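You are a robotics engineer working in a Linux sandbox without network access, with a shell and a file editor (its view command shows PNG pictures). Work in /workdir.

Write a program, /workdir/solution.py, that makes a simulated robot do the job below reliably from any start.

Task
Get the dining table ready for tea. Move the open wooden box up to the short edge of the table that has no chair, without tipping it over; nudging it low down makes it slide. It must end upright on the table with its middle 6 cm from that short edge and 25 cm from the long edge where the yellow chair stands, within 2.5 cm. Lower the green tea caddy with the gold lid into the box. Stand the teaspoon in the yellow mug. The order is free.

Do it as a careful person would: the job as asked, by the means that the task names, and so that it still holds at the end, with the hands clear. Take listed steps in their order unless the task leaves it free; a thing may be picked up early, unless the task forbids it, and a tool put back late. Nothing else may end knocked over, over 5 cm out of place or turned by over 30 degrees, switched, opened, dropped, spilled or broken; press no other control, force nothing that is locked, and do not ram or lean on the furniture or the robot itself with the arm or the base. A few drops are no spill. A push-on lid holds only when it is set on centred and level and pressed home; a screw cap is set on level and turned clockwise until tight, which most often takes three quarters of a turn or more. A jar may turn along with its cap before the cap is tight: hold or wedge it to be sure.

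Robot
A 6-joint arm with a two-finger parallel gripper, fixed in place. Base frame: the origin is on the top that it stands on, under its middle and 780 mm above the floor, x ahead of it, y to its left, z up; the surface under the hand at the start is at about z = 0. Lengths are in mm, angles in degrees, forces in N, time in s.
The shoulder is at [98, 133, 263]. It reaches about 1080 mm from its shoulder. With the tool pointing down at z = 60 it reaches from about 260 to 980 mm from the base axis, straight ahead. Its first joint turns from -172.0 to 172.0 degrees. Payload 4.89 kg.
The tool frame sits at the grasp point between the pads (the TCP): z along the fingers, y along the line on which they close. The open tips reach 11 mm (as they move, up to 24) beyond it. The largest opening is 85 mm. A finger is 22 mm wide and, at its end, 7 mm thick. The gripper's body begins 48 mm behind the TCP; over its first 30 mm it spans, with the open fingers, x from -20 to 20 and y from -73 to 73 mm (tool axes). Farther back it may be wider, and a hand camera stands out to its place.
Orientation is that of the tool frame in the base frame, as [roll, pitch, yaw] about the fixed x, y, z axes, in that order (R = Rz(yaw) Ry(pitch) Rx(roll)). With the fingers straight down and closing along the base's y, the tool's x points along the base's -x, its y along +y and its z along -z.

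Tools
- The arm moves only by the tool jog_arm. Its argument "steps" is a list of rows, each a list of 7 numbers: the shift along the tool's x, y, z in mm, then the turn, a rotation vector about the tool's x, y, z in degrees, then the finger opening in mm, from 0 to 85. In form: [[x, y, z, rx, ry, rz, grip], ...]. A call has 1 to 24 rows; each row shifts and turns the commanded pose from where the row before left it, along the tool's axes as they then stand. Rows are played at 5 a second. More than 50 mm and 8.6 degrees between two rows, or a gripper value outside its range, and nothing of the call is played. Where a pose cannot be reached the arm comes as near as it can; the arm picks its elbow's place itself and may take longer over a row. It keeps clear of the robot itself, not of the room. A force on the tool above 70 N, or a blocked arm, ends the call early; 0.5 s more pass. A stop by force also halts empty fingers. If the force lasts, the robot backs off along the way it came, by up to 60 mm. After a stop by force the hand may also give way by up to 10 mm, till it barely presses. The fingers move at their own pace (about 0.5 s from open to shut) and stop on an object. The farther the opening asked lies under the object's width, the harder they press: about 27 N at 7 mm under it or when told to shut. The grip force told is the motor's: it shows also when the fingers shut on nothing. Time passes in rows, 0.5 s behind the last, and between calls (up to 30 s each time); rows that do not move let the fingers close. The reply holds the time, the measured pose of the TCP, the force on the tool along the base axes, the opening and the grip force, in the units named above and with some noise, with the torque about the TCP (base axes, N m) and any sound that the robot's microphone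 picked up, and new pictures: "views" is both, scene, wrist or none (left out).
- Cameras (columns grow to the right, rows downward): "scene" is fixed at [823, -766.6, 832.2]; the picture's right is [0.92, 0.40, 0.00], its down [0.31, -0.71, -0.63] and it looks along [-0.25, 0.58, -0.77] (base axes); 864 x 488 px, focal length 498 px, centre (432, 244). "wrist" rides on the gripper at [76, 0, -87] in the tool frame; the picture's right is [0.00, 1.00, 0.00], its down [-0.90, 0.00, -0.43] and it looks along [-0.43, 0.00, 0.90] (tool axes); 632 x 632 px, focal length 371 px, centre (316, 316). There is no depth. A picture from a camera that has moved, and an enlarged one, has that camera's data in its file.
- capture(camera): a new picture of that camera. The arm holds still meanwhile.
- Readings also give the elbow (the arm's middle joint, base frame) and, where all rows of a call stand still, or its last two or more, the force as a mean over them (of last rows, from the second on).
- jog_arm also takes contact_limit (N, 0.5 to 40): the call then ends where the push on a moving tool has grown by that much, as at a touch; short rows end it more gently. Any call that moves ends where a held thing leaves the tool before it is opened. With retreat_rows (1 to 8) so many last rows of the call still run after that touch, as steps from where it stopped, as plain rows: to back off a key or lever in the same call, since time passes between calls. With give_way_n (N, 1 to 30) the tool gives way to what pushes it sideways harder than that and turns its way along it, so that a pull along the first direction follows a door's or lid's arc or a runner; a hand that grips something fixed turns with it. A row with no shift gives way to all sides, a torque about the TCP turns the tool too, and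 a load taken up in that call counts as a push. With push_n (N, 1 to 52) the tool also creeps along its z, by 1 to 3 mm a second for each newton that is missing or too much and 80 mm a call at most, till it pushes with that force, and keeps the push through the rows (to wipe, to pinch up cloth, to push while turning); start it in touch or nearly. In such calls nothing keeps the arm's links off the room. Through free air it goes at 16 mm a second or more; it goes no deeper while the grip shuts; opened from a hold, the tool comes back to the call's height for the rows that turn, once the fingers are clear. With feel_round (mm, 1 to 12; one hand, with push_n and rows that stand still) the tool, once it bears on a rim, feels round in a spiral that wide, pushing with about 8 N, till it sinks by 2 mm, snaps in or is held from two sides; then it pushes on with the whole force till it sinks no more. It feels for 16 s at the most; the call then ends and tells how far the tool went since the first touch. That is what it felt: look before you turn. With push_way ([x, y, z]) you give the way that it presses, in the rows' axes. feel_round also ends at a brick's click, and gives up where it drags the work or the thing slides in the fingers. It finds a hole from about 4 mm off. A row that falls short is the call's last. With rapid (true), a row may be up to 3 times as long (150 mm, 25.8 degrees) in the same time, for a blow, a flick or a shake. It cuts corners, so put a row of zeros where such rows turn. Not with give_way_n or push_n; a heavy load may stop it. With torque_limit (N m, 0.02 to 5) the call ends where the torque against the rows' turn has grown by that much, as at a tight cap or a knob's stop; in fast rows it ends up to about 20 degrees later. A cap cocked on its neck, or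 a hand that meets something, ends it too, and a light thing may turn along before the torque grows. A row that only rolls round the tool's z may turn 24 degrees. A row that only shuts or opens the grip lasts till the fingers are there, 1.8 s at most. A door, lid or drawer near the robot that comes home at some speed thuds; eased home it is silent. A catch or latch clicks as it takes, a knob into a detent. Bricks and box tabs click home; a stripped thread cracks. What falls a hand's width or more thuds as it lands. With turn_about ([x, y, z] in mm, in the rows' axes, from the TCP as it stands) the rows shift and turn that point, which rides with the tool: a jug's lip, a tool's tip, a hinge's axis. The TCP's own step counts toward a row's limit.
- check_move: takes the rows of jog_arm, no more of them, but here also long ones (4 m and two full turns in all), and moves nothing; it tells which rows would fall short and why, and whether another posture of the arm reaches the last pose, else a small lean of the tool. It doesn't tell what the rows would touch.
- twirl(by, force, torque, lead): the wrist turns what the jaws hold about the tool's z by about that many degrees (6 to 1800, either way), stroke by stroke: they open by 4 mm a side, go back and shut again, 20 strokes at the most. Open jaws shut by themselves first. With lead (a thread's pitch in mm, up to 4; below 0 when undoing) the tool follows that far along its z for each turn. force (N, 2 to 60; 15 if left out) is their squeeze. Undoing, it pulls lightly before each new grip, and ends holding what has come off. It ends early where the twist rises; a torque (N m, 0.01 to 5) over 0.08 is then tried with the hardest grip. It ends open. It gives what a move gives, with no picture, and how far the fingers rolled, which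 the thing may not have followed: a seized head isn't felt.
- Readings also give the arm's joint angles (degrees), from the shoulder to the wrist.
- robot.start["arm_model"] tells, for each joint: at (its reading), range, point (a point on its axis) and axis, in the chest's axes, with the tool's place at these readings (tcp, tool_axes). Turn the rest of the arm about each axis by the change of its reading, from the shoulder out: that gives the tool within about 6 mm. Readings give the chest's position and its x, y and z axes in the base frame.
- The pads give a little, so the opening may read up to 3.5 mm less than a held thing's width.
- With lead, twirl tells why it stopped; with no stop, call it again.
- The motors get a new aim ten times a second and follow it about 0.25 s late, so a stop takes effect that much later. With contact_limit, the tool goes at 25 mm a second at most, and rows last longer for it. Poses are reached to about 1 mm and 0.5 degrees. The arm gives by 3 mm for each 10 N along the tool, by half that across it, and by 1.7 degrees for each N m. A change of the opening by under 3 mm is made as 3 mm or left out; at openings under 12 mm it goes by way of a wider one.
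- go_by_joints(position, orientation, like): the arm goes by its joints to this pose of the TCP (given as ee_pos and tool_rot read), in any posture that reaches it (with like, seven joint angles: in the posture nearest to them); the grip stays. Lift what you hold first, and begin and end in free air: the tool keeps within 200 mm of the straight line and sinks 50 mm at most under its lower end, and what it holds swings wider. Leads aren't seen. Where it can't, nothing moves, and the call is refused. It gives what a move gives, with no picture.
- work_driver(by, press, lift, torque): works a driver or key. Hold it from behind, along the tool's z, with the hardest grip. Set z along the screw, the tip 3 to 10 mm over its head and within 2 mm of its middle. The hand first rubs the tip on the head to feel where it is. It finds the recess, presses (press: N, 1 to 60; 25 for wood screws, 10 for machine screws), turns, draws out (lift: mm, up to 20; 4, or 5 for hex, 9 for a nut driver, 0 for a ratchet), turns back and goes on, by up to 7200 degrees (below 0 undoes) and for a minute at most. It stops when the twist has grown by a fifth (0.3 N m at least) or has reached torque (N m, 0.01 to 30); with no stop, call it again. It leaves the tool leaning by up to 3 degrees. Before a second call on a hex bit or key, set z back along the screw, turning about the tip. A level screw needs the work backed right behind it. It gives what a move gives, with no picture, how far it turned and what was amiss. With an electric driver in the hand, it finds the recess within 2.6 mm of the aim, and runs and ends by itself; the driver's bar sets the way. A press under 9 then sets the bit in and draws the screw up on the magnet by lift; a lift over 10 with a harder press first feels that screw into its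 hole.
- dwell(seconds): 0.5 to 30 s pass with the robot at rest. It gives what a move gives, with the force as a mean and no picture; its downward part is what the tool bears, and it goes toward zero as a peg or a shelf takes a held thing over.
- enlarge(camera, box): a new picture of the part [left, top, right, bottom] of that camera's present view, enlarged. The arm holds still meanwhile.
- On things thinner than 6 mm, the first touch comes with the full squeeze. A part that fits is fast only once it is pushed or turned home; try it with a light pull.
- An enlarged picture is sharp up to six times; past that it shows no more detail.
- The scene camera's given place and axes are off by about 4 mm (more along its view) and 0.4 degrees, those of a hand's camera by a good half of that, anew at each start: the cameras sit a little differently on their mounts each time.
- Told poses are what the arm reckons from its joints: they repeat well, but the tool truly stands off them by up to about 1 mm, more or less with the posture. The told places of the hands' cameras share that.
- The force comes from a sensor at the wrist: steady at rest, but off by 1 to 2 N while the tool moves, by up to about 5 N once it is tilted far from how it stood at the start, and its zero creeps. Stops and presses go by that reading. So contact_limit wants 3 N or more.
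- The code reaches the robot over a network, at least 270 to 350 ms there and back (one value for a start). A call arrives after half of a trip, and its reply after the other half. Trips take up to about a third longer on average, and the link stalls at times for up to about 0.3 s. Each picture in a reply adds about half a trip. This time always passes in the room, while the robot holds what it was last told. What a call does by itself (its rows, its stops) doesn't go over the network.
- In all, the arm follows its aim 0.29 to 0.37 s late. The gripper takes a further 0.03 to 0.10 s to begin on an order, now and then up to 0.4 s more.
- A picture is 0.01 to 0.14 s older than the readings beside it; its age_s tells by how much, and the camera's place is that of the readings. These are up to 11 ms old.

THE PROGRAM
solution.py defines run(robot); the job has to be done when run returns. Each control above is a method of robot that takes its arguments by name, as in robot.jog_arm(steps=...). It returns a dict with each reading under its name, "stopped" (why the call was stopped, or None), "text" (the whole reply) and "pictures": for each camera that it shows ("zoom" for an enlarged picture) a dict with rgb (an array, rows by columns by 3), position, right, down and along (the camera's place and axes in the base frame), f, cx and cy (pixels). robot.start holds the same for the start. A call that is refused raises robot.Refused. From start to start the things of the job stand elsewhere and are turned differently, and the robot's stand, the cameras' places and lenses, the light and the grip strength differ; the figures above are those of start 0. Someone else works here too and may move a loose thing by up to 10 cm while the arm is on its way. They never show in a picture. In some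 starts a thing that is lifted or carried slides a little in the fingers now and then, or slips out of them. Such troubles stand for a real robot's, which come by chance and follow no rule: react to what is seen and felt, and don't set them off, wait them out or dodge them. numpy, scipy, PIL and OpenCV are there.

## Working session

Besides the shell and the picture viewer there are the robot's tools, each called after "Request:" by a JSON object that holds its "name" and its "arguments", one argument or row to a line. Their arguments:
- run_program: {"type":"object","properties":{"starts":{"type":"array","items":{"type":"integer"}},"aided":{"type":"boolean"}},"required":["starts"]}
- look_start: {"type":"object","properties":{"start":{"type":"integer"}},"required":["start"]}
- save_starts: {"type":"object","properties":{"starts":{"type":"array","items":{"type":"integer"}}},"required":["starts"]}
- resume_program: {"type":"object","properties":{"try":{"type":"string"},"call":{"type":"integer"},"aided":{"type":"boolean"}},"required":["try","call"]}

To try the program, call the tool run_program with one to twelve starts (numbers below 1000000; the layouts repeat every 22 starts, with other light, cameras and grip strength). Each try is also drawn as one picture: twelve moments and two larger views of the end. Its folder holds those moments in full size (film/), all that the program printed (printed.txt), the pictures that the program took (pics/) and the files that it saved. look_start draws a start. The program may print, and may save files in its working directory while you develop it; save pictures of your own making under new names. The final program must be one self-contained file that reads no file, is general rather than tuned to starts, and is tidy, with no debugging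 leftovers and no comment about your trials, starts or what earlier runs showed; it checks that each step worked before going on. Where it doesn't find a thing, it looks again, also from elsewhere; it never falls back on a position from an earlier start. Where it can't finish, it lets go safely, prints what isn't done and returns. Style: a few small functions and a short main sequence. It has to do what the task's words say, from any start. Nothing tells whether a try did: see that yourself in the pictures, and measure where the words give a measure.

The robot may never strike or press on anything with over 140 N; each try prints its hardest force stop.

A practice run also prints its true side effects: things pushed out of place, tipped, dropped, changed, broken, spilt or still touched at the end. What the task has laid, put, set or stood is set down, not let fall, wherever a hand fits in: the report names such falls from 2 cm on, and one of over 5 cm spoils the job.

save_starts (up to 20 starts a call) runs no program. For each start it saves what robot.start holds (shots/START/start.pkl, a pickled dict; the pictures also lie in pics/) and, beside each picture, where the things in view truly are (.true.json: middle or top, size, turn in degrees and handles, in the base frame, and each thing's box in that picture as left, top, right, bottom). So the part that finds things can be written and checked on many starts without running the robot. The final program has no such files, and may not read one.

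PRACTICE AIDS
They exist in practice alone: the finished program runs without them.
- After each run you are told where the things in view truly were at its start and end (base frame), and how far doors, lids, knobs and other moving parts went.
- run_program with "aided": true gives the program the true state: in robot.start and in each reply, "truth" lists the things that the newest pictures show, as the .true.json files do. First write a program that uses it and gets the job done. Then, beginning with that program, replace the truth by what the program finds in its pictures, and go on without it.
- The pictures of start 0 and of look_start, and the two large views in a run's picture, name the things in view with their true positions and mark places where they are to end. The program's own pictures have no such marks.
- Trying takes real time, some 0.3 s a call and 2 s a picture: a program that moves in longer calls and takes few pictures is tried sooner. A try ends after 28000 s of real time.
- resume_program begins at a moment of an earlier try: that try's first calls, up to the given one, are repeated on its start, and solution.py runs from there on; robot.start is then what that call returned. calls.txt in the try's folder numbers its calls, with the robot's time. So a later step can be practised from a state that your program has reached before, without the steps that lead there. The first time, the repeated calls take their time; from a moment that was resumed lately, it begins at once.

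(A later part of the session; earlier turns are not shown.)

```bash
cd /workdir && grep -v "survey<" runs/039_start77/log.txt | cut -c1-160 | head -80; echo; grep -v "survey<" runs/039_start82/log.txt | cut -c1-170 | sed -n '22,75p'
```

```text
    find box [ 653.4 -269.8] 44.7 upright 0.76
    find mug [ 460.1 -290.1] -20.5 upright 0.42
    find caddy [ 459.6 -292.3] 26.6 shut 0.7
    find spoon [ 800.1 -384.9] -36.8 lying 0.67
v06 inspect mug<persist 31 [ 485 -308  261] 85.2
    find mug [ 458.9 -293.7] -10.7 upright 0.48
v07 stayed spoon<persist 41 [ 771 -361  136] 31.6
    stayed True [ 795.  -383.3] -36.4 lying
    feel False left [-0.3  0.1 -1. ] F[0.1, -0.4, 0.1] w31.6
v08 stayed spoon<persist 58 [ 763 -362   38] 31.6
    stayed True [ 795.6 -382.8] -36.7 lying
    feel True left [ 0.7 -0.4  5.6] F[0.2, -0.2, 1.0] w31.6
== Trouble: there is no room to stand the spoon in the mug.
    feel True left [-0.5  0.9  5.3] F[0.5, -0.2, 1.1] w10.4
    find box [ 652.4 -269.5] -135.1 upright 0.76
    find mug [ 465.7 -287.7] -117.0 upright 0.42
    find caddy [ 459.4 -292.1] 26.2 shut 0.71
    find spoon [ 793.6 -388.8] -47.5 lying 0.68
v14 inspect mug<persist 119 [ 490 -305  259] 85.2
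    find mug [ 462.5 -291.2] -105.2 upright 0.48
    floor_pattern 0.007
v15 inspect box<persist 122 [ 680 -282  260] 85.2
    find box [ 651.4 -272.6] 45.2 upright 0.83
v16 inspect caddy<persist 126 [ 484 -310  261] 85.2
    find caddy [ 458.9 -292.7] 26.2 shut 0.95
== Trouble: there is no room to take the caddy.
    find box [ 652.9 -269.4] 45.1 upright 0.76
    find mug [ 465.1 -287.9] -114.5 upright 0.43
    find caddy [ 459.4 -292.1] 26.8 shut 0.71
    find spoon [ 794.3 -389.6] -47.5 lying 0.66
v22 inspect mug<persist 163 [ 488 -306  259] 85.2
    find mug [ 458.8 -294.1] -10.0 upright 0.48
    floor_pattern 0.008
v23 inspect box<persist 167 [ 681 -282  260] 85.2
    find box [ 651.6 -272.5] 45.3 upright 0.82
== Trouble: there is no room to push the box.
    find box [ 652.7 -269.9] 44.8 upright 0.76
    find mug [874.4 -46.8] -44.7 upright 0.84
    find caddy [ 459.6 -291.9] 26.5 shut 0.71
    find spoon [ 794.1 -389.4] -47.9 lying 0.68
v29 inspect mug<persist 210 [907 -47 259] 85.2
    find mug [872.1 -47.8] -46.4 upright 0.9
    floor_pattern 0.017
v30 inspect mug<review 213 [902 -49 260] 85.2
    find mug [872.4 -47.8] -46.3 upright 0.9
    floor_pattern 0.017
v31 inspect caddy<review 218 [ 484 -309  260] 85.2
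    find caddy [ 458.7 -292.8] 26.4 shut 0.95
v32 inspect box<review 222 [ 680 -282  260] 85.2
    find box [ 651.6 -272.5] 45.2 upright 0.82
v33 inspect mug<persist 226 [901 -49 260] 85.2
    find mug [872.7 -47.5] -47.0 upright 0.9
    floor_pattern 0.016
v34 stayed spoon<persist 234 [ 771 -362  134] 32.0
    stayed True [ 789.5 -387. ] -47.6 lying
    feel False left [-0.2  0.2 -0.1] F[-0.2, 0.0, 0.2] w32.0
v35 stayed spoon<persist 242 [ 764 -359   38] 32.0
    stayed True [ 789.8 -387.5] -47.8 lying
    feel True left [0.1 0.  5.6] F[-0.2, -0.6, 0.9] w32.0
v36 stayed mug<persist 259 [878 -47 227] 10.8 [teaspoon [883.0, -48.0, 185.0] y86.0 t70]
    stayed True [871.7 -49.2] -44.5 upright
    feel False left [-0.5  0.2 -0.8] F[1.5, -0.1, 0.9] w10.8
v37 stayed mug<persist 266 [876 -49 139] 10.8 [teaspoon [882.0, -50.0, 97.0] y86.0 t70]
    stayed True [871.4 -49.4] -44.5 upright
    feel True left [ 0.8 -0.2 20.8] F[1.7, -0.7, 1.1] w10.8
v38 inspect mug<persist 277 [902 -51 260] 32.5 [teaspoon [888.0, -50.0, 66.0] y72.0 t65]
    find mug [872.4 -47.9] -46.2 upright 0.87
    floor_pattern 0.080
v39 inspect box<persist 281 [ 678 -285  260] 32.5
    find box [ 651.4 -272.8] -134.9 upright 0.8
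v40 inspect caddy<persist 285 [ 483 -311  259] 32.5
    find caddy [ 458.8 -292.8] 26.5 shut 0.95
v41 stayed caddy<persist 292 [ 459 -293  141] 85.2
    stayed True [ 461.  -290.6] 26.4 shut
    feel False left [ 0.5  0.1 -0.8] F[-0.3, 0.0, 0.7] w85.2
v42 stayed caddy<persist 298 [ 462 -290   76] 85.2
    stayed True [ 464.8 -289.6] 26.1 shut
    feel False left [-0.1  0.5  0.2] F[0.2, -0.8, 0.9] w85.2
v43 lower_caddy<persist 305 [ 461 -291  176] 75.2 [caddy [457.0, -293.0, 151.0] y116.0 t0] [lid [457.0, -293.0, 203.0] yNone tNone]
v44 stayed box<persist 309 [ 651 -272  182] 74.8 [caddy [647.0, -270.0, 157.0] y45.0 t0] [lid [648.0, -270.0, 210.0] yNone tNone]

v12 inspect box<persist 82 [ 638 -416  260] 32.0
    find box [ 614.7 -398.8] -135.1 upright 0.93
v13 inspect caddy<persist 86 [ 270 -640  261] 32.0
    find caddy [ 261.6 -613. ] 111.4 shut 0.93
v14 stayed caddy<persist 91 [ 262 -612  141] 85.0
    stayed True [ 261.9 -613.3] 111.5 shut
    feel False left [-0.7 -0.3  0.1] F[0.3, -0.2, -0.2] w85.0
v15 stayed caddy<persist 97 [ 261 -614   77] 85.0
    stayed True [ 262.7 -614.7] 111.3 shut
    feel False left [0.6 0.1 0.8] F[0.4, 0.3, 0.1] w85.0
v16 lower_caddy<persist 104 [ 263 -613  177] 75.7 [caddy [284.0, -641.0, 85.0] y-162.0 t34] [lid [264.0, -616.0, 163.0] yNone tNone]
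== Trouble: the caddy has slid in the fingers.
== Trouble: the caddy slipped out of the fingers.
    find box [ 614.  -398.1] 45.0 upright 0.95
    find mug [ 798.  -120.2] -46.1 upright 0.81
    find caddy [ 335.7 -581.6] 141.0 open 0.69
    find spoon None None
v22 inspect mug<persist 142 [ 827 -126  258] 85.0
    find mug [ 797.4 -119.8] -46.1 upright 0.77
    floor_pattern 0.122
v23 inspect box<persist 146 [ 638 -415  260] 85.0
    find box [ 614.1 -399.2] 44.8 upright 0.94
v24 inspect caddy<persist 150 [ 348 -608  261] 85.0
    find caddy [ 336.  -581.7] 139.2 open 0.74
   !! heard: click [ 326. -573.  129.] [180.   0. 115.] [-77.  31.   0. 100. 131.  90. -12.] aim [ 325. -573.  115.] [ 0.  0. -1.] [-0.43  0.9   0.  ]
    feel True left [ 0.7 -0.5 13.7] F[0.6, -0.3, 1.4] w0.0
v25 inspect caddy<persist 173 [ 349 -609  260] 0.0 [lid [336.0, -581.0, 100.0] yNone tNone]
    find caddy [ 334.4 -580.8] 141.4 shut 0.93
v26 stayed caddy<persist 180 [ 334 -580  142] 85.0
    stayed True [ 334.7 -581.1] 141.2 shut
    feel False left [ 0.4 -0.6 -0.1] F[0.5, 0.3, 0.3] w85.0
v27 stayed caddy<persist 186 [ 335 -582   77] 85.0
    stayed True [ 335.9 -582.2] 141.1 shut
    feel False left [ 0.2  0.4 -0.3] F[-0.4, 0.0, 0.6] w85.0
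v28 lower_caddy<persist 192 [ 335 -581  176] 75.7 [caddy [337.0, -581.0, 150.0] y-129.0 t0] [lid [336.0, -581.0, 203.0] yNone tNone]
   !! heard: click [ 504. -496.  179.] [-180.   -0.  138.] [-60.  31.   0.  90. 121.  90. -17.] aim [ 614. -399.  182.] [ 0.  0. -1.] [-0.7   0.71  0.  ]
== Trouble: the caddy slipped out of the fingers.
    find box [ 614.1 -398.4] 45.2 upright 0.95
    find mug [ 797.9 -120.6] -47.1 upright 0.8
    find caddy [ 363.1 -489.7] 147.9 fallen 0.82
    find spoon None None
v34 inspect mug<persist 233 [ 829 -126  261] 85.0
    find mug [ 797.2 -119.8] -45.9 upright 0.8
    floor_pattern 0.117
v35 inspect box<persist 237 [ 639 -416  260] 85.0 [lid [322.0, -465.0, 45.0] yNone tNone]
    find box [ 614.1 -398.8] 44.9 upright 0.93
v36 inspect caddy<persist 241 [ 379 -515  262] 85.0
    find caddy [ 362.9 -489.3] 149.2 fallen 0.94
v37 stayed caddy<persist 246 [ 359 -487  127] 85.0
    stayed False [ 362.9 -489.3] 149.2 fallen
v38 inspect caddy<persist 249 [ 379 -515  260] 85.0
    find caddy [ 362.4 -488.8] 149.5 fallen 0.94
v39 stayed caddy<persist 254 [ 358 -486  128] 85.0
    stayed True [ 368.7 -494.1] 149.0 fallen
```

```bash
cd /workdir && wc -l dev/*.py && cat dev/b_sight.py
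```

```text
  299 dev/a_geom.py
  127 dev/b_eyes.py
  264 dev/b_sight.py
    4 dev/b_truth.py
  412 dev/c_task.py
   20 dev/cls.py
   31 dev/col.py
   32 dev/col2.py
   14 dev/col3.py
   14 dev/crop.py
   13 dev/data.py
    8 dev/ed.py
   18 dev/ev.py
    6 dev/ev2.py
   12 dev/ev3.py
   16 dev/ev4.py
   20 dev/ev5.py
   25 dev/ev6.py
   23 dev/ev7.py
   80 dev/exp1.py
   35 dev/exp10.py
   24 dev/exp2.py
   17 dev/exp3.py
   27 dev/exp4.py
   19 dev/exp5.py
    8 dev/exp6.py
   21 dev/exp7.py
   45 dev/exp8.py
   33 dev/exp9.py
   16 dev/hs.py
   10 dev/oc.py
   22 dev/ov.py
   14 dev/pics.py
   14 dev/pl.py
    8 dev/res.py
   19 dev/show.py
   22 dev/sm.py
   16 dev/sym.py
   49 dev/z_log.py
 1857 total


# ---------------------------------------------------------------- pictures

TABLE, WOOD, GOLD, GREEN, BLUE, PALE, GREY = range(7)

# How much each of these colours speaks for or against a kind of surface.
PAINTS = {"wood": (-2, 1, 0.4, 0.2, -1, 0.7, -0.3),
          "gold": (-1, -0.5, 1, -0.5, -1, 0.4, 0.1),
          "tilted gold": (-0.7, 0.4, 0.8, -0.7, -1, 0.4, 0),
          "green": (-1, -0.3, 0.2, 1, -1, 0.2, 0),
          "glaze": (-1, -0.3, 1, -1, -1, 0.8, 0.2),
          "china": (-1, 0, 0.4, -1, -1, 1, 1),
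          "steel": (-1, 0, 0.7, 0, -1, 1, 1),
          "not steel": (0, 0, -0.7, 0, 0, -1, -1),
          "any": (0, 0, 0, 0, 0, 0, 0)}


def oval(length, width, height, ahead=0):
    return np.array([way(angle) * [length, width, 0] + [ahead, 0, height] for angle in range(0, 360, 20)])


def tin(width, low, high):
    """A square block with rounded corners."""
    return np.array([(width / 2 - 6) * np.sign(way(angle)) + 6 * way(angle) + height * UP
                     for angle in range(15, 360, 30) for height in (low, high)])


def open_caddy(angle):
    axes, lid = turn("y", -angle), [("tilted gold", CADDY.parts[-1][1])]
    return Shape("open", CADDY.parts[:1] + placed(lid, HINGE - axes @ HINGE, axes))


def swung_caddy(angle):
    axes = turn("y", angle)
    return placed(CADDY.parts[:1], HINGE - axes @ HINGE, axes) + CADDY.parts[1:]


def fallen_caddy(order):
    parts = [CADDY.parts[0], ("tilted gold", CADDY.parts[-1][1])]
    return Shape("fallen", placed(parts[::order], FOOT, turn("y", 90)))


BOX = Shape("upright", [("wood", block((-BOX_LENGTH / 2, -BOX_WIDTH / 2, 0),
                                       (BOX_LENGTH / 2, BOX_WIDTH / 2, BOX_HEIGHT)))])
MUG = Shape("upright", [("glaze", block((36, -6, 68), (66, 6, 78))),
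                        ("glaze", block((64, -6, 36), (74, 6, 70))),
                        ("glaze", np.vstack([oval(36, 36, 2), oval(MUG_RADIUS, MUG_RADIUS, MUG_HEIGHT)])),
                        ("china", oval(35, 35, MUG_HEIGHT))])
CADDY = Shape("shut", [("green", tin(CADDY_WIDTH, 0, 92)),
                       ("gold", block((36, -11.5, 94), (45, 11.5, 97))),
                       ("gold", tin(LID_WIDTH, 92, CADDY_HEIGHT - 1))])
HANGING_CADDY = Shape("hanging", [("any", block((-110, -38, -100), (45, 38, CADDY_HEIGHT)))])
SPOON = Shape("lying", [("not steel", np.vstack([block((-73, -12, 2), (-72, 12, 2)), oval(28, 21, 6, 46)])),
                        ("steel", np.array([[-67, -5.5, 2], [-67, 5.5, 2], [26, 3.2, 11], [26, -3.2, 11]])),
                        ("steel", oval(21, 13.5, 7, 46))])
STOOD_SPOON = Shape("stood", [("any", oval(55, 55, 130))])
CADDIES = [CADDY, *map(open_caddy, (35, 55, 80, 105)), fallen_caddy(1), fallen_caddy(-1)]
SHAPES = {"box": [BOX], "mug": [MUG], "caddy": CADDIES, "spoon": [SPOON]}
LEAST_FIT = {"box": 0.4, "mug": 0.25, "caddy": 0.4, "spoon": 0.3}


def hsv(rgb, white):
    balanced = cv2.GaussianBlur(np.float32(rgb / white / 255), (3, 3), 0.6)
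    return cv2.split(cv2.cvtColor(balanced, cv2.COLOR_RGB2HSV))


def calibrate(pictures, pose):
    """The grey floor's colour, the table's saturation, and how far aside the camera truly sits."""
    rgb = np.vstack([picture["rgb"][::4, ::4] for picture in pictures])
    high, low = rgb.max(axis=2), rgb.min(axis=2)
    white = np.median(rgb[(low > 70) & (high < 250) & (low > 0.72 * high)], axis=0)
    white /= white.mean()
    hue, saturation, _ = hsv(rgb, white)
    vivid = np.median(saturation[(hue < 28) & (saturation > 0.35)])

    last = pictures[-1]
    right, down, depth = np.array([last["right"], last["down"], last["along"]]) @ (pose.at - last["position"])
    row = int(last["cy"] + last["f"] * down / depth)
    brightest = np.max([picture["rgb"][row - 35:row + 55].max(axis=2) for picture in pictures], axis=0)
    fingers = brightest < 0.62 * np.median(brightest)
    mirror = max(range(-40, 41), key=lambda shift: (fingers & np.roll(fingers[:, ::-1], shift, axis=1)).sum())
    return white, vivid, np.clip(right - mirror / 2 * depth / last["f"], -4, 4)


class View:
    """A wrist picture, sorted by colour; where the fingers are it has none."""

    def __init__(self, picture, pose, opening, calibration):
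        white, vivid, aside = calibration
        self.eye = picture["position"] + aside * np.array(picture["right"])
        lens = [[picture["f"], 0, picture["cx"] - 0.5], [0, picture["f"], picture["cy"] - 0.5], [0, 0, 1]]
        self.matrix = np.array(lens) @ [picture["right"], picture["down"], picture["along"]]
        hue, saturation, value = hsv(picture["rgb"], white)
        hues = [24, 33, 38, 44, 60, 80, 170, 200, 300, 330]
        order = np.array([TABLE, WOOD, WOOD, GOLD, GOLD, GREEN, GREEN, BLUE, BLUE, TABLE])
        saturation *= value / (value + 0.03) / vivid
        strong, tinted = (np.interp(saturation, ramp, [0, 1]) for ramp in ([0.45, 0.65], [0.15, 0.3]))
        shares = np.array([np.interp(hue, hues, order == colour) for colour in range(PALE)])
        pale = (tinted - strong) * (shares[WOOD] + shares[GOLD])
        self.colours = np.float32([*(strong * shares), pale, 1 - strong - pale])
        self.hide(pose.at + part @ pose.axes.T for part in finger_blocks(opening))
        brightness = cv2.GaussianBlur(np.log(np.float32(picture["rgb"]) + 50), (0, 0), 1.5)
        self.edges = np.hypot(*np.gradient(brightness, axis=(0, 1))).mean(axis=2)

    def hide(self, solids):
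        """Take the colours out of the picture where these solids are in the way."""
        mask = np.zeros(self.colours.shape[1:], np.uint8)
        for points in solids:
            fill(mask, self.pixels(points), 1)
        self.colours *= 1 - cv2.dilate(mask, np.ones((9, 9)))

    def pixels(self, points):
        seen = (points - self.eye) @ self.matrix.T
        return seen[:, :2] / np.maximum(seen[:, 2:], 5)

    def ground(self, pixels, height):
        rays = np.c_[pixels, np.ones(len(pixels))] @ np.linalg.inv(self.matrix).T
        return self.eye + rays * (height - self.eye[2]) / np.minimum(rays[:, 2:], -1e-6)

    def sample(self, image, points):
        """What an image of this view holds toward these points."""
        column, row = np.round(self.pixels(points)).astype(int).T
        inside = (column >= 0) & (column < image.shape[-1]) & (row >= 0) & (row < image.shape[-2])
        return image[..., row * inside, column * inside] * inside

    def match(self, parts):
        """How many pixels speak for these painted parts, and how many could."""
        outlines = [self.pixels(points) for _, points in parts]
        corners, size = np.vstack(outlines), self.colours.shape[:0:-1]
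        left, top = np.clip(corners.min(axis=0), 0, size).astype(int)
        right, bottom = np.clip(corners.max(axis=0) + 2, 0, size).astype(int)
        if left == right or top == bottom:
            return np.zeros(2)
        labels = np.full((bottom - top, right - left), len(parts), np.uint8)
        for label, outline in enumerate(outlines):
            fill(labels, outline - [left, top], label)
        masks = np.float32(labels.ravel() == np.arange(len(parts))[:, None])
        counts = masks @ self.colours[:, top:bottom, left:right].reshape(len(self.colours), -1).T
        paints = np.array([PAINTS[paint] for paint, _ in parts])
        return np.array([(counts * paints).sum(), counts.sum(axis=1) @ paints.max(axis=1)])

    def over(self, table, height):
        """This view without the pixels that nothing so high on the table could cover."""
        shape = self.colours.shape[1:]
        pixels = np.argwhere(np.ones(shape))[:, ::-1]
        margins = [table.margin(self.ground(pixels, z)) for z in (0, height)]
        view = copy(self)
        view.colours = self.colours * (np.maximum(*margins) > max(12 - height / 3, -14)).reshape(shape)
        return view

    def patches(self, paint, height):
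        """The middles and long ways of the larger patches of a paint."""
        mask = np.uint8(np.tensordot(PAINTS[paint], self.colours, 1) > 0.35)
        _, labels, sizes, _ = cv2.connectedComponentsWithStats(cv2.medianBlur(mask, 3))
        places = []
        for label in 1 + np.argsort(-sizes[1:, cv2.CC_STAT_AREA])[:8]:
            if sizes[label, cv2.CC_STAT_AREA] > 60:
                points = self.ground(np.argwhere(labels == label)[:, ::-1], height)
                middle, _, angle = cv2.minAreaRect(np.float32(points[:, :2]))
                places.append(Place(np.r_[middle, 0], angle))
        return places


def fill(image, outline, value):
    hull = cv2.convexHull(np.int32(np.clip(outline, -5000, 5000) * 16))
    cv2.fillConvexPoly(image, hull, value, shift=4)


def agreement(views, place):
    """How many pixels speak for a thing at this place, and how many could."""
    parts = parts_at(place)
    return sum(view.match(parts) for view in views)


def share(count, possible):
    return count / (possible + 100)


def likeliest(views, places):
    return max(places, key=lambda place: agreement(views, place)[0], default=None)


def polish(views, start, step, stiffness=0, bar=0):
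    """The best place near a given one; each mm off costs the stiffness, each pixel the bar."""
    def shifted(change):
        return Place(start.at + change * [1, 1, 0], start.yaw + change[2], start.shape)

    def cost(change):
        return stiffness * np.linalg.norm(change) + agreement(views, shifted(change)) @ [-1, bar]

    options = {"initial_simplex": step * np.eye(4, 3, -1), "xatol": step / 20, "fatol": np.inf}
    return shifted(minimize(cost, np.zeros(3), method="Nelder-Mead", options=options).x)


def roam(views, place, reach):
    """The likeliest of the places at any yaw on a coarse grid around a given one."""
    shifts = block((-reach, -reach, 0), (reach, reach, 0), 20)
    return likeliest(views, [Place(place.at + shift, place.yaw + angle, place.shape)
                             for shift in shifts for angle in range(0, 360, 30)])


def support(views, place):
    """The agreement with a place that each view may see a little off, as the camera's pose errs."""
    near = [place._replace(at=place.at + shift) for shift in block((-6, -6, 0), (6, 6, 0), 3)]
    return sum(agreement([view], likeliest([view], near)) for view in views)


def find(name, views, table, hints=()):
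    """Where and how a thing stands on the table; None if nothing in the pictures fits it."""
    def best_of(places):
        return max((place for place in places if table.margin(place.at) > 25),
                   key=lambda place: support(views, place)[0], default=None)

    shapes, places = SHAPES[name], []
    views = [view.over(table, max(bounds(shape)[1][2] for shape in shapes)) for view in views]
    heights = {paint: points[:, 2].mean() for paint, points in shapes[0].parts if paint != "not steel"}
    patches = [patch for view in views for paint, height in heights.items()
               for patch in view.patches(paint, height) if table.margin(patch.at) > 0]
    for shape in shapes:
        starts = [roam(views, start._replace(shape=shape), 0) for start in [*hints, *patches]]
        starts.sort(key=lambda start: -agreement(views, start)[0])
        if rough := best_of(polish(views, start, 8) for start in starts[:36 // len(shapes)]):
            rough = best_of([rough, polish(views, roam(views, rough, 40), 8)])
            places += [polish(views, rough._replace(yaw=rough.yaw + quarter), 4) for quarter in QUARTERS]
    best = best_of(places)
    return best if best and share(*support(views, best)) > LEAST_FIT[name] else None


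class Table:
    """The table's end that has no chair: its edges, and where the box is to stand."""

    def __init__(self, views, pivot):
        points = block((-1300, -1300, 0), (1300, 1300, 0), 5) + pivot * [1, 1, 0]
        colours = sum(view.sample(view.colours, points) for view in views)
        seen = colours.sum(axis=0) > 0.5
        points, colours = points[seen], colours[:, seen] / colours[:, seen].sum(axis=0)
        votes = colours[TABLE] - colours[BLUE] - colours[GREY]
        middle = np.median(points[votes > 0.5], axis=0)
        yaw = max(np.arange(0, 90, 2.0), key=lambda yaw: self.edges(points[::7], votes[::7], middle, yaw)[0])
        yaw = max(yaw + np.arange(-2, 2, 0.2), key=lambda yaw: self.edges(points, votes, middle, yaw)[0])
        _, self.ways, self.limits = self.edges(points, votes, middle, yaw)
        beyond = points @ self.ways.T - self.limits
        strips = (beyond > 20) & (beyond < 350) & (np.roll(beyond, 1, 1) < 0) & (np.roll(beyond, -1, 1) < 0)
        yellow, blue = (colours[[GOLD, BLUE]] @ strips) / (strips.sum(axis=0) + 1)
        free = np.argmin(np.where(strips.sum(axis=0) > 3000, yellow + blue, 2))
        chair = max((free + 1) % 4, (free - 1) % 4, key=lambda side: yellow[side])
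        self.goal = Place((self.limits[free] - FROM_SHORT_EDGE) * self.ways[free]
                          + (self.limits[chair] - FROM_LONG_EDGE) * self.ways[chair],
                          bearing(self.ways[chair]), BOX)

    @staticmethod
    def edges(points, votes, middle, yaw):
        """The rectangle of this yaw that holds the most votes: their sum, and its sides."""
        ways = np.array([way(yaw + quarter) for quarter in QUARTERS])
        spans, limits = (points - middle) @ ways.T, np.full(4, 250)
        for side in 2 * [0, 1, 2, 3]:
            within = np.delete(spans < limits, side, axis=1).all(axis=1) & (spans[:, side] > 0)
            limits[side] = np.bincount(spans[within, side].astype(int), votes[within]).cumsum().argmax() + 1
        return votes[(spans < limits).all(axis=1)].sum(), ways, limits + ways @ middle

    def margin(self, points):
        """How far inside the table's edges the points lie."""
        return (self.limits - points @ self.ways.T).min(axis=-1)
```

```bash
cd /workdir && cat dev/b_eyes.py
```

```text
def floor_pattern(view, mug):
    """How sharp the edges on the mug's floor are; that of an empty mug is plain."""
    floor = np.vstack([oval(radius, radius, MUG_FLOOR) for radius in range(4, 19)]) + mug.at
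    seen = gap(view.ground(view.pixels(floor), MUG_HEIGHT), mug.at) < 27
    return np.percentile(view.sample(view.edges, floor[seen]), 90) if seen.any() else 0


def spoon_has_slid(view, pose):
    """Tell whether the held spoon's bowl fails to show as an outline near where it should be."""
    edges, bowl = cv2.dilate(view.edges, np.ones((7, 7))), placed(SPOON.parts, *pose)[-1][1]
    shifts = block((-4, -4, -4), (4, 4, 4), 2)
    return max(np.percentile(view.sample(edges, bowl + shift), 30) for shift in shifts) < 0.025


def caddy_has_slid(view, pose):
    """Tell whether the held caddy does not show as it was taken, but lower or hanging by its lid."""
    here, lower = (view.match(placed(CADDY.parts, *raised(pose, -drop))) for drop in (0, 30))
    swung = max(view.match(placed(swung_caddy(angle), *pose))[0] for angle in (12, 30))
    return share(*here) < max(share(*lower), 0.35) or swung > here[0] + 2500


class Eyes:
    """Looks with the wrist camera and keeps the places of the things."""

    def __init__(self, robot, arm):
        self.robot, self.arm = robot, arm
        self.things, self.calibration, self.table = {}, None, None
        self.spoon_was_taken = False    # from then on it may be in the mug
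        self.lid_in_doubt = False       # a slip can leave the caddy's lid ajar by less than shows

    def __getitem__(self, name):
        if name not in self.things:
            raise Trouble(f"the {name} is nowhere to be seen")
        return self.things[name]

    def state(self, name):
        return self[name].shape.state if name in self.things else None

    def others(self, *names):
        return {name: place for name, place in self.things.items() if name not in names}

    def shoot(self):
        return self.robot.capture(camera="wrist")["pictures"]["wrist"], self.arm.pose, self.arm.width

    def look(self):
        """A new view, without what is held; up in the air that must still sit as it was taken."""
        view, held = View(*self.shoot(), self.calibration), self.arm.held
        if held:
            at, axes = self.arm.pose
            pose = Pose(at + axes @ held.fit.at, axes @ held.fit.axes)
            parts = placed(held.shape.parts, *pose)
            has_slid = spoon_has_slid if held.name == "spoon" else caddy_has_slid
            if parts[0][1][:, 2].min() > BOX_HEIGHT and has_slid(view, pose):
                raise Trouble(f"the {held.name} has slid in the fingers")
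            view.hide(points for paint, points in parts if paint != "not steel")
        return view

    def seek(self, name, views):
        """Find a thing and keep its place; the thin spoon is sought only beside the others."""
        if name == "spoon":
            for view, place in product(views, self.others(name).values()):
                view.hide(points for _, points in parts_at(place))
        place = find(name, views, self.table, [self[name]] if name in self.things else [])
        if place:
            self.things[name] = place
        return place

    def sweep(self, radius, height, bearings):
        """Views from an arc high over the table."""
        shots = []
        for angle in bearings[::1 if bearing(self.arm.pose.at) < 0 else -1]:
            self.arm.travel(Pose(self.arm.around(radius, angle, height), attitude(angle + 180)), self.things)
            shots.append(self.shoot())
        self.calibration = self.calibration or calibrate([shot[0] for shot in shots], self.arm.pose)
        return [View(*shot, self.calibration) for shot in shots]

    def survey(self):
        """Find the table and the things on it; for what is missing, look again from elsewhere."""
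        self.things = {}
        self.arm.grip(OPEN)
        for radius, height, widest, count in ((560, 520, 70, 5), (700, 420, 70, 7), (460, 440, 70, 6)):
            views = self.sweep(radius, height, np.linspace(-widest, widest, count))
            self.table = self.table or Table(views, self.arm.pivot)
            for name in SHAPES:
                if name not in self.things:
                    self.seek(name, views)
            if "mug" in self.things and self.spoon_was_taken:
                self.inspect("mug")
            if self.things.keys() == SHAPES.keys():
                return

    def inspect(self, name):
        """Find a thing anew from close above it, or from beside what is held."""
        at, aside = self[name].at, 100 if self.arm.held else 0
        headings = bearing(self.arm.pivot - at) + np.array([0, 45, -45, 90, -90, 135, -135])
        poses = [Pose(at - ahead * way(heading) + aside * way(heading + 90) + 260 * UP, attitude(heading))
                 for ahead in (30, -20, -70, -140) for heading in headings]
        self.arm.travel(next((pose for pose in poses if self.arm.leeway(pose) > 5), poses[-7]), self.things)
        view = self.look()
        place = self.seek(name, [view])
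        if not place:
            raise Trouble(f"the {name} is not where it was")
        if name == "mug" and self.spoon_was_taken and not self.arm.held:
            if floor_pattern(view, place) > 0.042:
                self.things["spoon"] = place._replace(shape=STOOD_SPOON)
            elif self.state("spoon") == "stood":
                del self.things["spoon"]

    def review(self):
        """Look closely at the mug, the caddy and the box once more."""
        for name in ("mug", "caddy", "box"):
            self.inspect(name)

    def stayed(self, name, tolerance):
        """Tell whether a thing has stayed, as far as the hand sees it, and correct its place."""
        last = self[name]
        views = [self.look().over(self.table, bounds(last.shape)[1][2])]
        count, possible = agreement(views, last)
        if possible < 1500:
            return True
        place = polish(views, last, 5, 0.004 * abs(count), max(0, 0.6 * count / possible))
        if share(*agreement(views, place)) < 0.2 or gap(place.at, last.at) > tolerance:
            return False
        self.things[name] = place
        return True
```

```bash
cd /workdir && cat dev/a_geom.py
```

```text
"""Get the table ready for tea: spoon into the mug, caddy into the box, box to the edge.

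Lengths are in mm and angles in degrees. Places lie on the table top, z = 0.
"""
from collections import namedtuple
from copy import copy
from functools import lru_cache
from itertools import product

import cv2
import numpy as np
from scipy.optimize import minimize
from scipy.spatial.transform import Rotation

UP = np.array([0.0, 0.0, 1.0])
QUARTERS = (0, 90, 180, 270)
FROM_SHORT_EDGE, FROM_LONG_EDGE = 56, 258   # the aim: 60 and 250 are asked, within 25

BOX_LENGTH, BOX_WIDTH, BOX_HEIGHT, BOX_WALL = 200, 110, 85, 6
CADDY_WIDTH, LID_WIDTH, CADDY_HEIGHT = 72, 75.4, 102
HINGE = np.array([-38.0, 0, 96])        # of the caddy's lid, whose tab points along x
FOOT = np.array([-51.0, 0, 37])         # the bottom of a fallen caddy, whose lid points along x
MUG_RADIUS, MUG_HEIGHT, MUG_FLOOR = 39, 92, 4
SPOON_LENGTH = 134

OPEN, PUSH_OPENING, SPOON_OPENING, CADDY_GRIP = 85, 60, 32, 60
OVER_MUG, OVER_BOX = MUG_HEIGHT + 25, BOX_HEIGHT + 20
SPOON_HOLD = 22                         # from the handle's end
SPOON_LEAN = 20                         # from upright, as it is set into the mug
PAD_CORNER = np.array([-11.0, 0, 23])   # the fingertips' rear corner, in tool axes
CADDY_HOLD = 71                         # so deep that the fingertips get the body, not just the lid

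Pose = namedtuple("Pose", "at axes")
# How a thing looks in one state: convex parts, each with a paint, the hindmost first.
Shape = namedtuple("Shape", "state parts")
# A thing's middle, and the way of its length, its lid, its handle or its bowl.
Place = namedtuple("Place", "at yaw shape", defaults=[None])
# A thing in the fingers: its pose in tool axes, and the tool's pose where it was taken.
Held = namedtuple("Held", "name shape width fit origin")


class Trouble(Exception):
    """A step did not go as planned."""


class NoRoom(Trouble):
    """A step cannot be done while the things stand as they do."""


# ---------------------------------------------------------------- geometry

def turn(axis, angle):
    return Rotation.from_euler(axis, angle, degrees=True).as_matrix()


def wrap(angle, period=360):
    return (angle + period / 2) % period - period / 2


def way(angle):
    return np.array([np.cos(np.radians(angle)), np.sin(np.radians(angle)), 0.0])


def bearing(vector):
    return np.degrees(np.arctan2(vector[1], vector[0]))


def gap(a, b):
    return np.linalg.norm((a - b)[..., :2], axis=-1)


def attitude(heading, tilt=0, lean=0):
    """Fingers down, camera toward heading; tilt swings them to the camera, lean sideways."""
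    return turn("z", heading) @ np.diag([1.0, -1, -1]) @ turn("x", lean) @ turn("y", tilt)


def raised(pose, height):
    return Pose(pose.at + height * UP, pose.axes)


def backed(pose, distance):
    return Pose(pose.at - distance * pose.axes[:, 2], pose.axes)


def placed(parts, at, axes):
    return [(paint, at + points @ axes.T) for paint, points in parts]


def parts_at(place):
    return placed(place.shape.parts, place.at, turn("z", place.yaw))


def bounds(shape):
    points = np.vstack([points for _, points in shape.parts])
    return points.min(axis=0), points.max(axis=0)


def block(low, high, spacing=1000):
    """Points of a cuboid: its corners, or a grid of the given spacing."""
    counts = np.ceil(np.abs(np.subtract(high, low)) / spacing).astype(int) + 1
    return np.array(list(product(*map(np.linspace, low, high, counts))))


def bulk(place):
    """Points that fill the cuboid around a thing."""
    return place.at + block(*bounds(place.shape), 25) @ turn("z", place.yaw).T


def tip_reach(opening):
    return np.interp(opening, [0, 32, 55, 72, 85], [24, 23, 20, 16, 11])


def finger_blocks(opening, spacing=1000):
    """Cuboids that enclose the fingers and the palm, in tool axes."""
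    half, tip = opening / 2, tip_reach(opening)
    finger = [block((-11, half, tip - 22), (11, half + 8, tip), spacing),
              block((-13, half, tip - 32), (13, half + 18, tip - 22), spacing),
              block((-19, half, -48), (19, half + 30, tip - 32), spacing),
              block((-20, 0, -78), (20, 50 + 0.55 * half, -48), spacing)]
    return finger + [part * [1, -1, 1] for part in finger]


@lru_cache(maxsize=None)
def hand_points(opening):
    """Points that fill the gripper and its camera, in tool axes."""
    return np.vstack([*finger_blocks(opening, 14),
                      block((-28, -40, -200), (28, 40, -78), 25),
                      block((-40, -25, -200), (40, 25, -78), 25),
                      block((-56, -16, -115), (-32, 16, -79), 16),
                      block((40, -13, -115), (98, 13, -81), 16)])


def clearance(points, things):
    """The least distance from the points to the cuboids around the things; < 0: inside."""
    least = 1000.0
    for place in things.values():
        low, high = bounds(place.shape)
        local = (points - place.at) @ turn("z", place.yaw)
        beyond = np.maximum((low - local) - 1000 * UP, local - high)
        apart = np.linalg.norm(np.maximum(beyond, 0), axis=1) + np.minimum(beyond.max(axis=1), 0)
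        least = min(least, apart.min())
    return least


# ---------------------------------------------------------------- the arm

class Arm:
    """Moves the tool between poses of the base frame and knows what it can reach."""

    def __init__(self, robot):
        self.robot, self.state, self.opening, self.held = robot, robot.start, OPEN, None
        model = robot.start["arm_model"]
        points = np.array(model["point"]) + robot.start["chest position"]
        across = np.array(model["axis"][1])
        links = np.linalg.norm(np.cross(np.diff(points, axis=0), across), axis=1)
        tool = np.array(model["tcp"]) + robot.start["chest position"]
        centre = points[6] + (points[5] - points[6]) @ model["axis"][6] * np.array(model["axis"][6])
        self.pivot = points[0]
        self.offset = (centre - self.pivot) @ across
        self.stretch = links[2] + links[3]
        self.wrist = np.linalg.norm(centre - points[5])
        self.hand = np.linalg.norm(tool - centre)

    @property
    def pose(self):
        axes = Rotation.from_euler("xyz", self.state["tool_rot"], degrees=True).as_matrix()
        return Pose(np.array(self.state["ee_pos"]), axes)

    @property
    def width(self):
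        return self.state["grip_width"]

    def load(self):
        """Points that fill what is held, in tool axes."""
        if not self.held:
            return np.empty((0, 3))
        return self.held.fit.at + block(*bounds(self.held.shape), 20) @ self.held.fit.axes.T

    def holding(self, point, at, axes):
        """The tool's pose that gives the held thing these axes, with this point of it there."""
        tool = axes @ self.held.fit.axes.T
        return Pose(at - axes @ point - tool @ self.held.fit.at, tool)

    def posture(self, pose):
        """The first and last joint's angles, the spare stretch, and the wrist's housings."""
        x, _, z = pose.axes.T
        centre = pose.at - self.hand * z
        swing = bearing(centre - self.pivot) - np.degrees(
            np.arcsin(min(1, self.offset / gap(centre, self.pivot))))
        across = way(swing + 90)
        link = np.cross(z, across) / np.linalg.norm(np.cross(z, across))
        knee = centre - self.wrist * link
        roll = np.degrees(np.arctan2(np.cross(x, link) @ z, -link @ x))
        spare = self.stretch - np.linalg.norm(knee - self.offset * across - self.pivot)
        housings = np.array([centre, knee, knee - 70 * across, knee - 140 * across])
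        return swing, roll, spare, housings

    def leeway(self, pose):
        """How far a pose is from the limits of the arm's stretch and of its last joint."""
        _, roll, spare, _ = self.posture(pose)
        return min(spare - 7, 2 * (171 - abs(roll)))

    def off_body(self, pose):
        """How far a low pose is from those in which the arm would meet the robot's body."""
        swing, _, _, housings = self.posture(pose)
        radii = gap(housings, self.pivot)
        return min(5 * (104 - abs(swing)), radii[0] - 285, np.maximum(radii - 360, housings[:, 2] - 190).min())

    def room(self, poses, things):
        """How far hand, wrist and load stay off the things at these poses; < 0: no way."""
        leeway = min(map(self.leeway, poses))
        points = np.vstack([hand_points(self.opening), self.load()])
        hand = np.vstack([pose.at + points @ pose.axes.T for pose in poses])
        housings = np.vstack([self.posture(pose)[3] for pose in poses])
        return min(5 * leeway, clearance(hand, things), clearance(housings, things) - 55,
                   housings[:, 2].min() - 55)

    def unwound(self, pose):
        """Radius, bearing, height, swing from upright, and heading as the wrist winds it."""
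        axis = np.cross(pose.axes[:, 2], UP)
        sine = np.linalg.norm(axis)
        swing = axis / max(sine, 1e-9) * np.arctan2(sine, -pose.axes[2, 2])
        heading = bearing(Rotation.from_rotvec(-swing).apply(pose.axes[:, 0]))
        first, roll, _, _ = self.posture(pose)
        wound = first + 180 - roll
        return np.r_[gap(pose.at, self.pivot), bearing(pose.at - self.pivot), pose.at[2],
                     swing, wound + wrap(heading - wound)]

    def around(self, radius, angle, height):
        return self.pivot * [1, 1, 0] + radius * way(angle) + height * UP

    def path(self, stops, step=45):
        """Poses from stop to stop, on arcs around the base, near enough to each other to be rows."""
        poses, states = list(stops[:1]), np.array([self.unwound(stop) for stop in stops])
        for first, last in zip(states, states[1:]):
            change = last - first
            length = np.linalg.norm(change[:3] * [1, np.radians(max(first[0], last[0])), 1])
            angle = np.degrees(np.linalg.norm(change[3:6])) + abs(change[6])
            poses += [Pose(self.around(*state[:3]),
                           Rotation.from_rotvec(state[3:6]).as_matrix() @ attitude(state[6]))
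                      for state in np.linspace(first, last, int(max(length / step, angle / 8)) + 2)[1:]]
        return poses

    def play(self, poses, **options):
        """Send the poses as rows; tell whether the robot stopped them."""
        rows = [[*(a.axes.T @ (b.at - a.at)),
                 *Rotation.from_matrix(a.axes.T @ b.axes).as_rotvec(degrees=True), self.opening]
                for a, b in zip(poses, poses[1:] + poses[-1:])]
        for first in range(0, len(rows), 24):
            steps = np.array(rows[first:first + 24], float).tolist()
            try:
                self.state = self.robot.jog_arm(steps=steps, **options)
            except self.robot.Refused as refusal:
                raise Trouble(f"a move was refused ({refusal})") from refusal
            if self.held and self.width < self.held.width - 4:
                name, self.held = self.held.name, None
                raise Trouble(f"the {name} slipped out of the fingers")
            if self.state["stopped"]:
                return True
        return False

    def move(self, *stops, step=45):
        """Go through free air by way of these poses."""
        if self.play(self.path([self.pose, *stops], min(step, 25 if self.held else 45))):
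            raise Trouble(f"the arm was stopped ({self.state['stopped']})")
        if np.linalg.norm(self.pose.at - stops[-1].at) > 8:
            raise Trouble("the arm fell short of its aim")

    def feel(self, *stops, force=4, step=8):
        """Go slowly by way of these poses; tell whether the tool met something."""
        return self.play(self.path([self.pose, *stops], step), contact_limit=force)

    def at_height(self, pose, height):
        """The pose raised to a height, and drawn in toward the base if it takes that."""
        inward = way(bearing(self.pivot - pose.at))
        top = raised(pose, max(0, height - pose.at[2]))
        options = [Pose(top.at + back * inward, pose.axes) for back in range(0, 100, 5)]
        return next((option for option in options if self.leeway(option) > -2), top)

    def travel(self, end, things):
        """Go up, across and down to a pose, no higher than it takes to clear the things."""
        best = None
        for height in range(0, 400, 20):
            tops = [self.at_height(pose, height) for pose in (self.pose, end)]
            room = self.room(self.path(tops, 25), things)
            if best is None or room > best[0] + 1:
                best = room, tops
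            if room >= 18:
                break
        if best[0] < -15:
            raise Trouble("there is no free way for the arm")
        self.move(*best[1], end)

    def grip(self, opening):
        if opening > self.opening:
            self.held = None
        if opening != self.opening:
            self.opening = opening
            self.play([self.pose] * 2)
```

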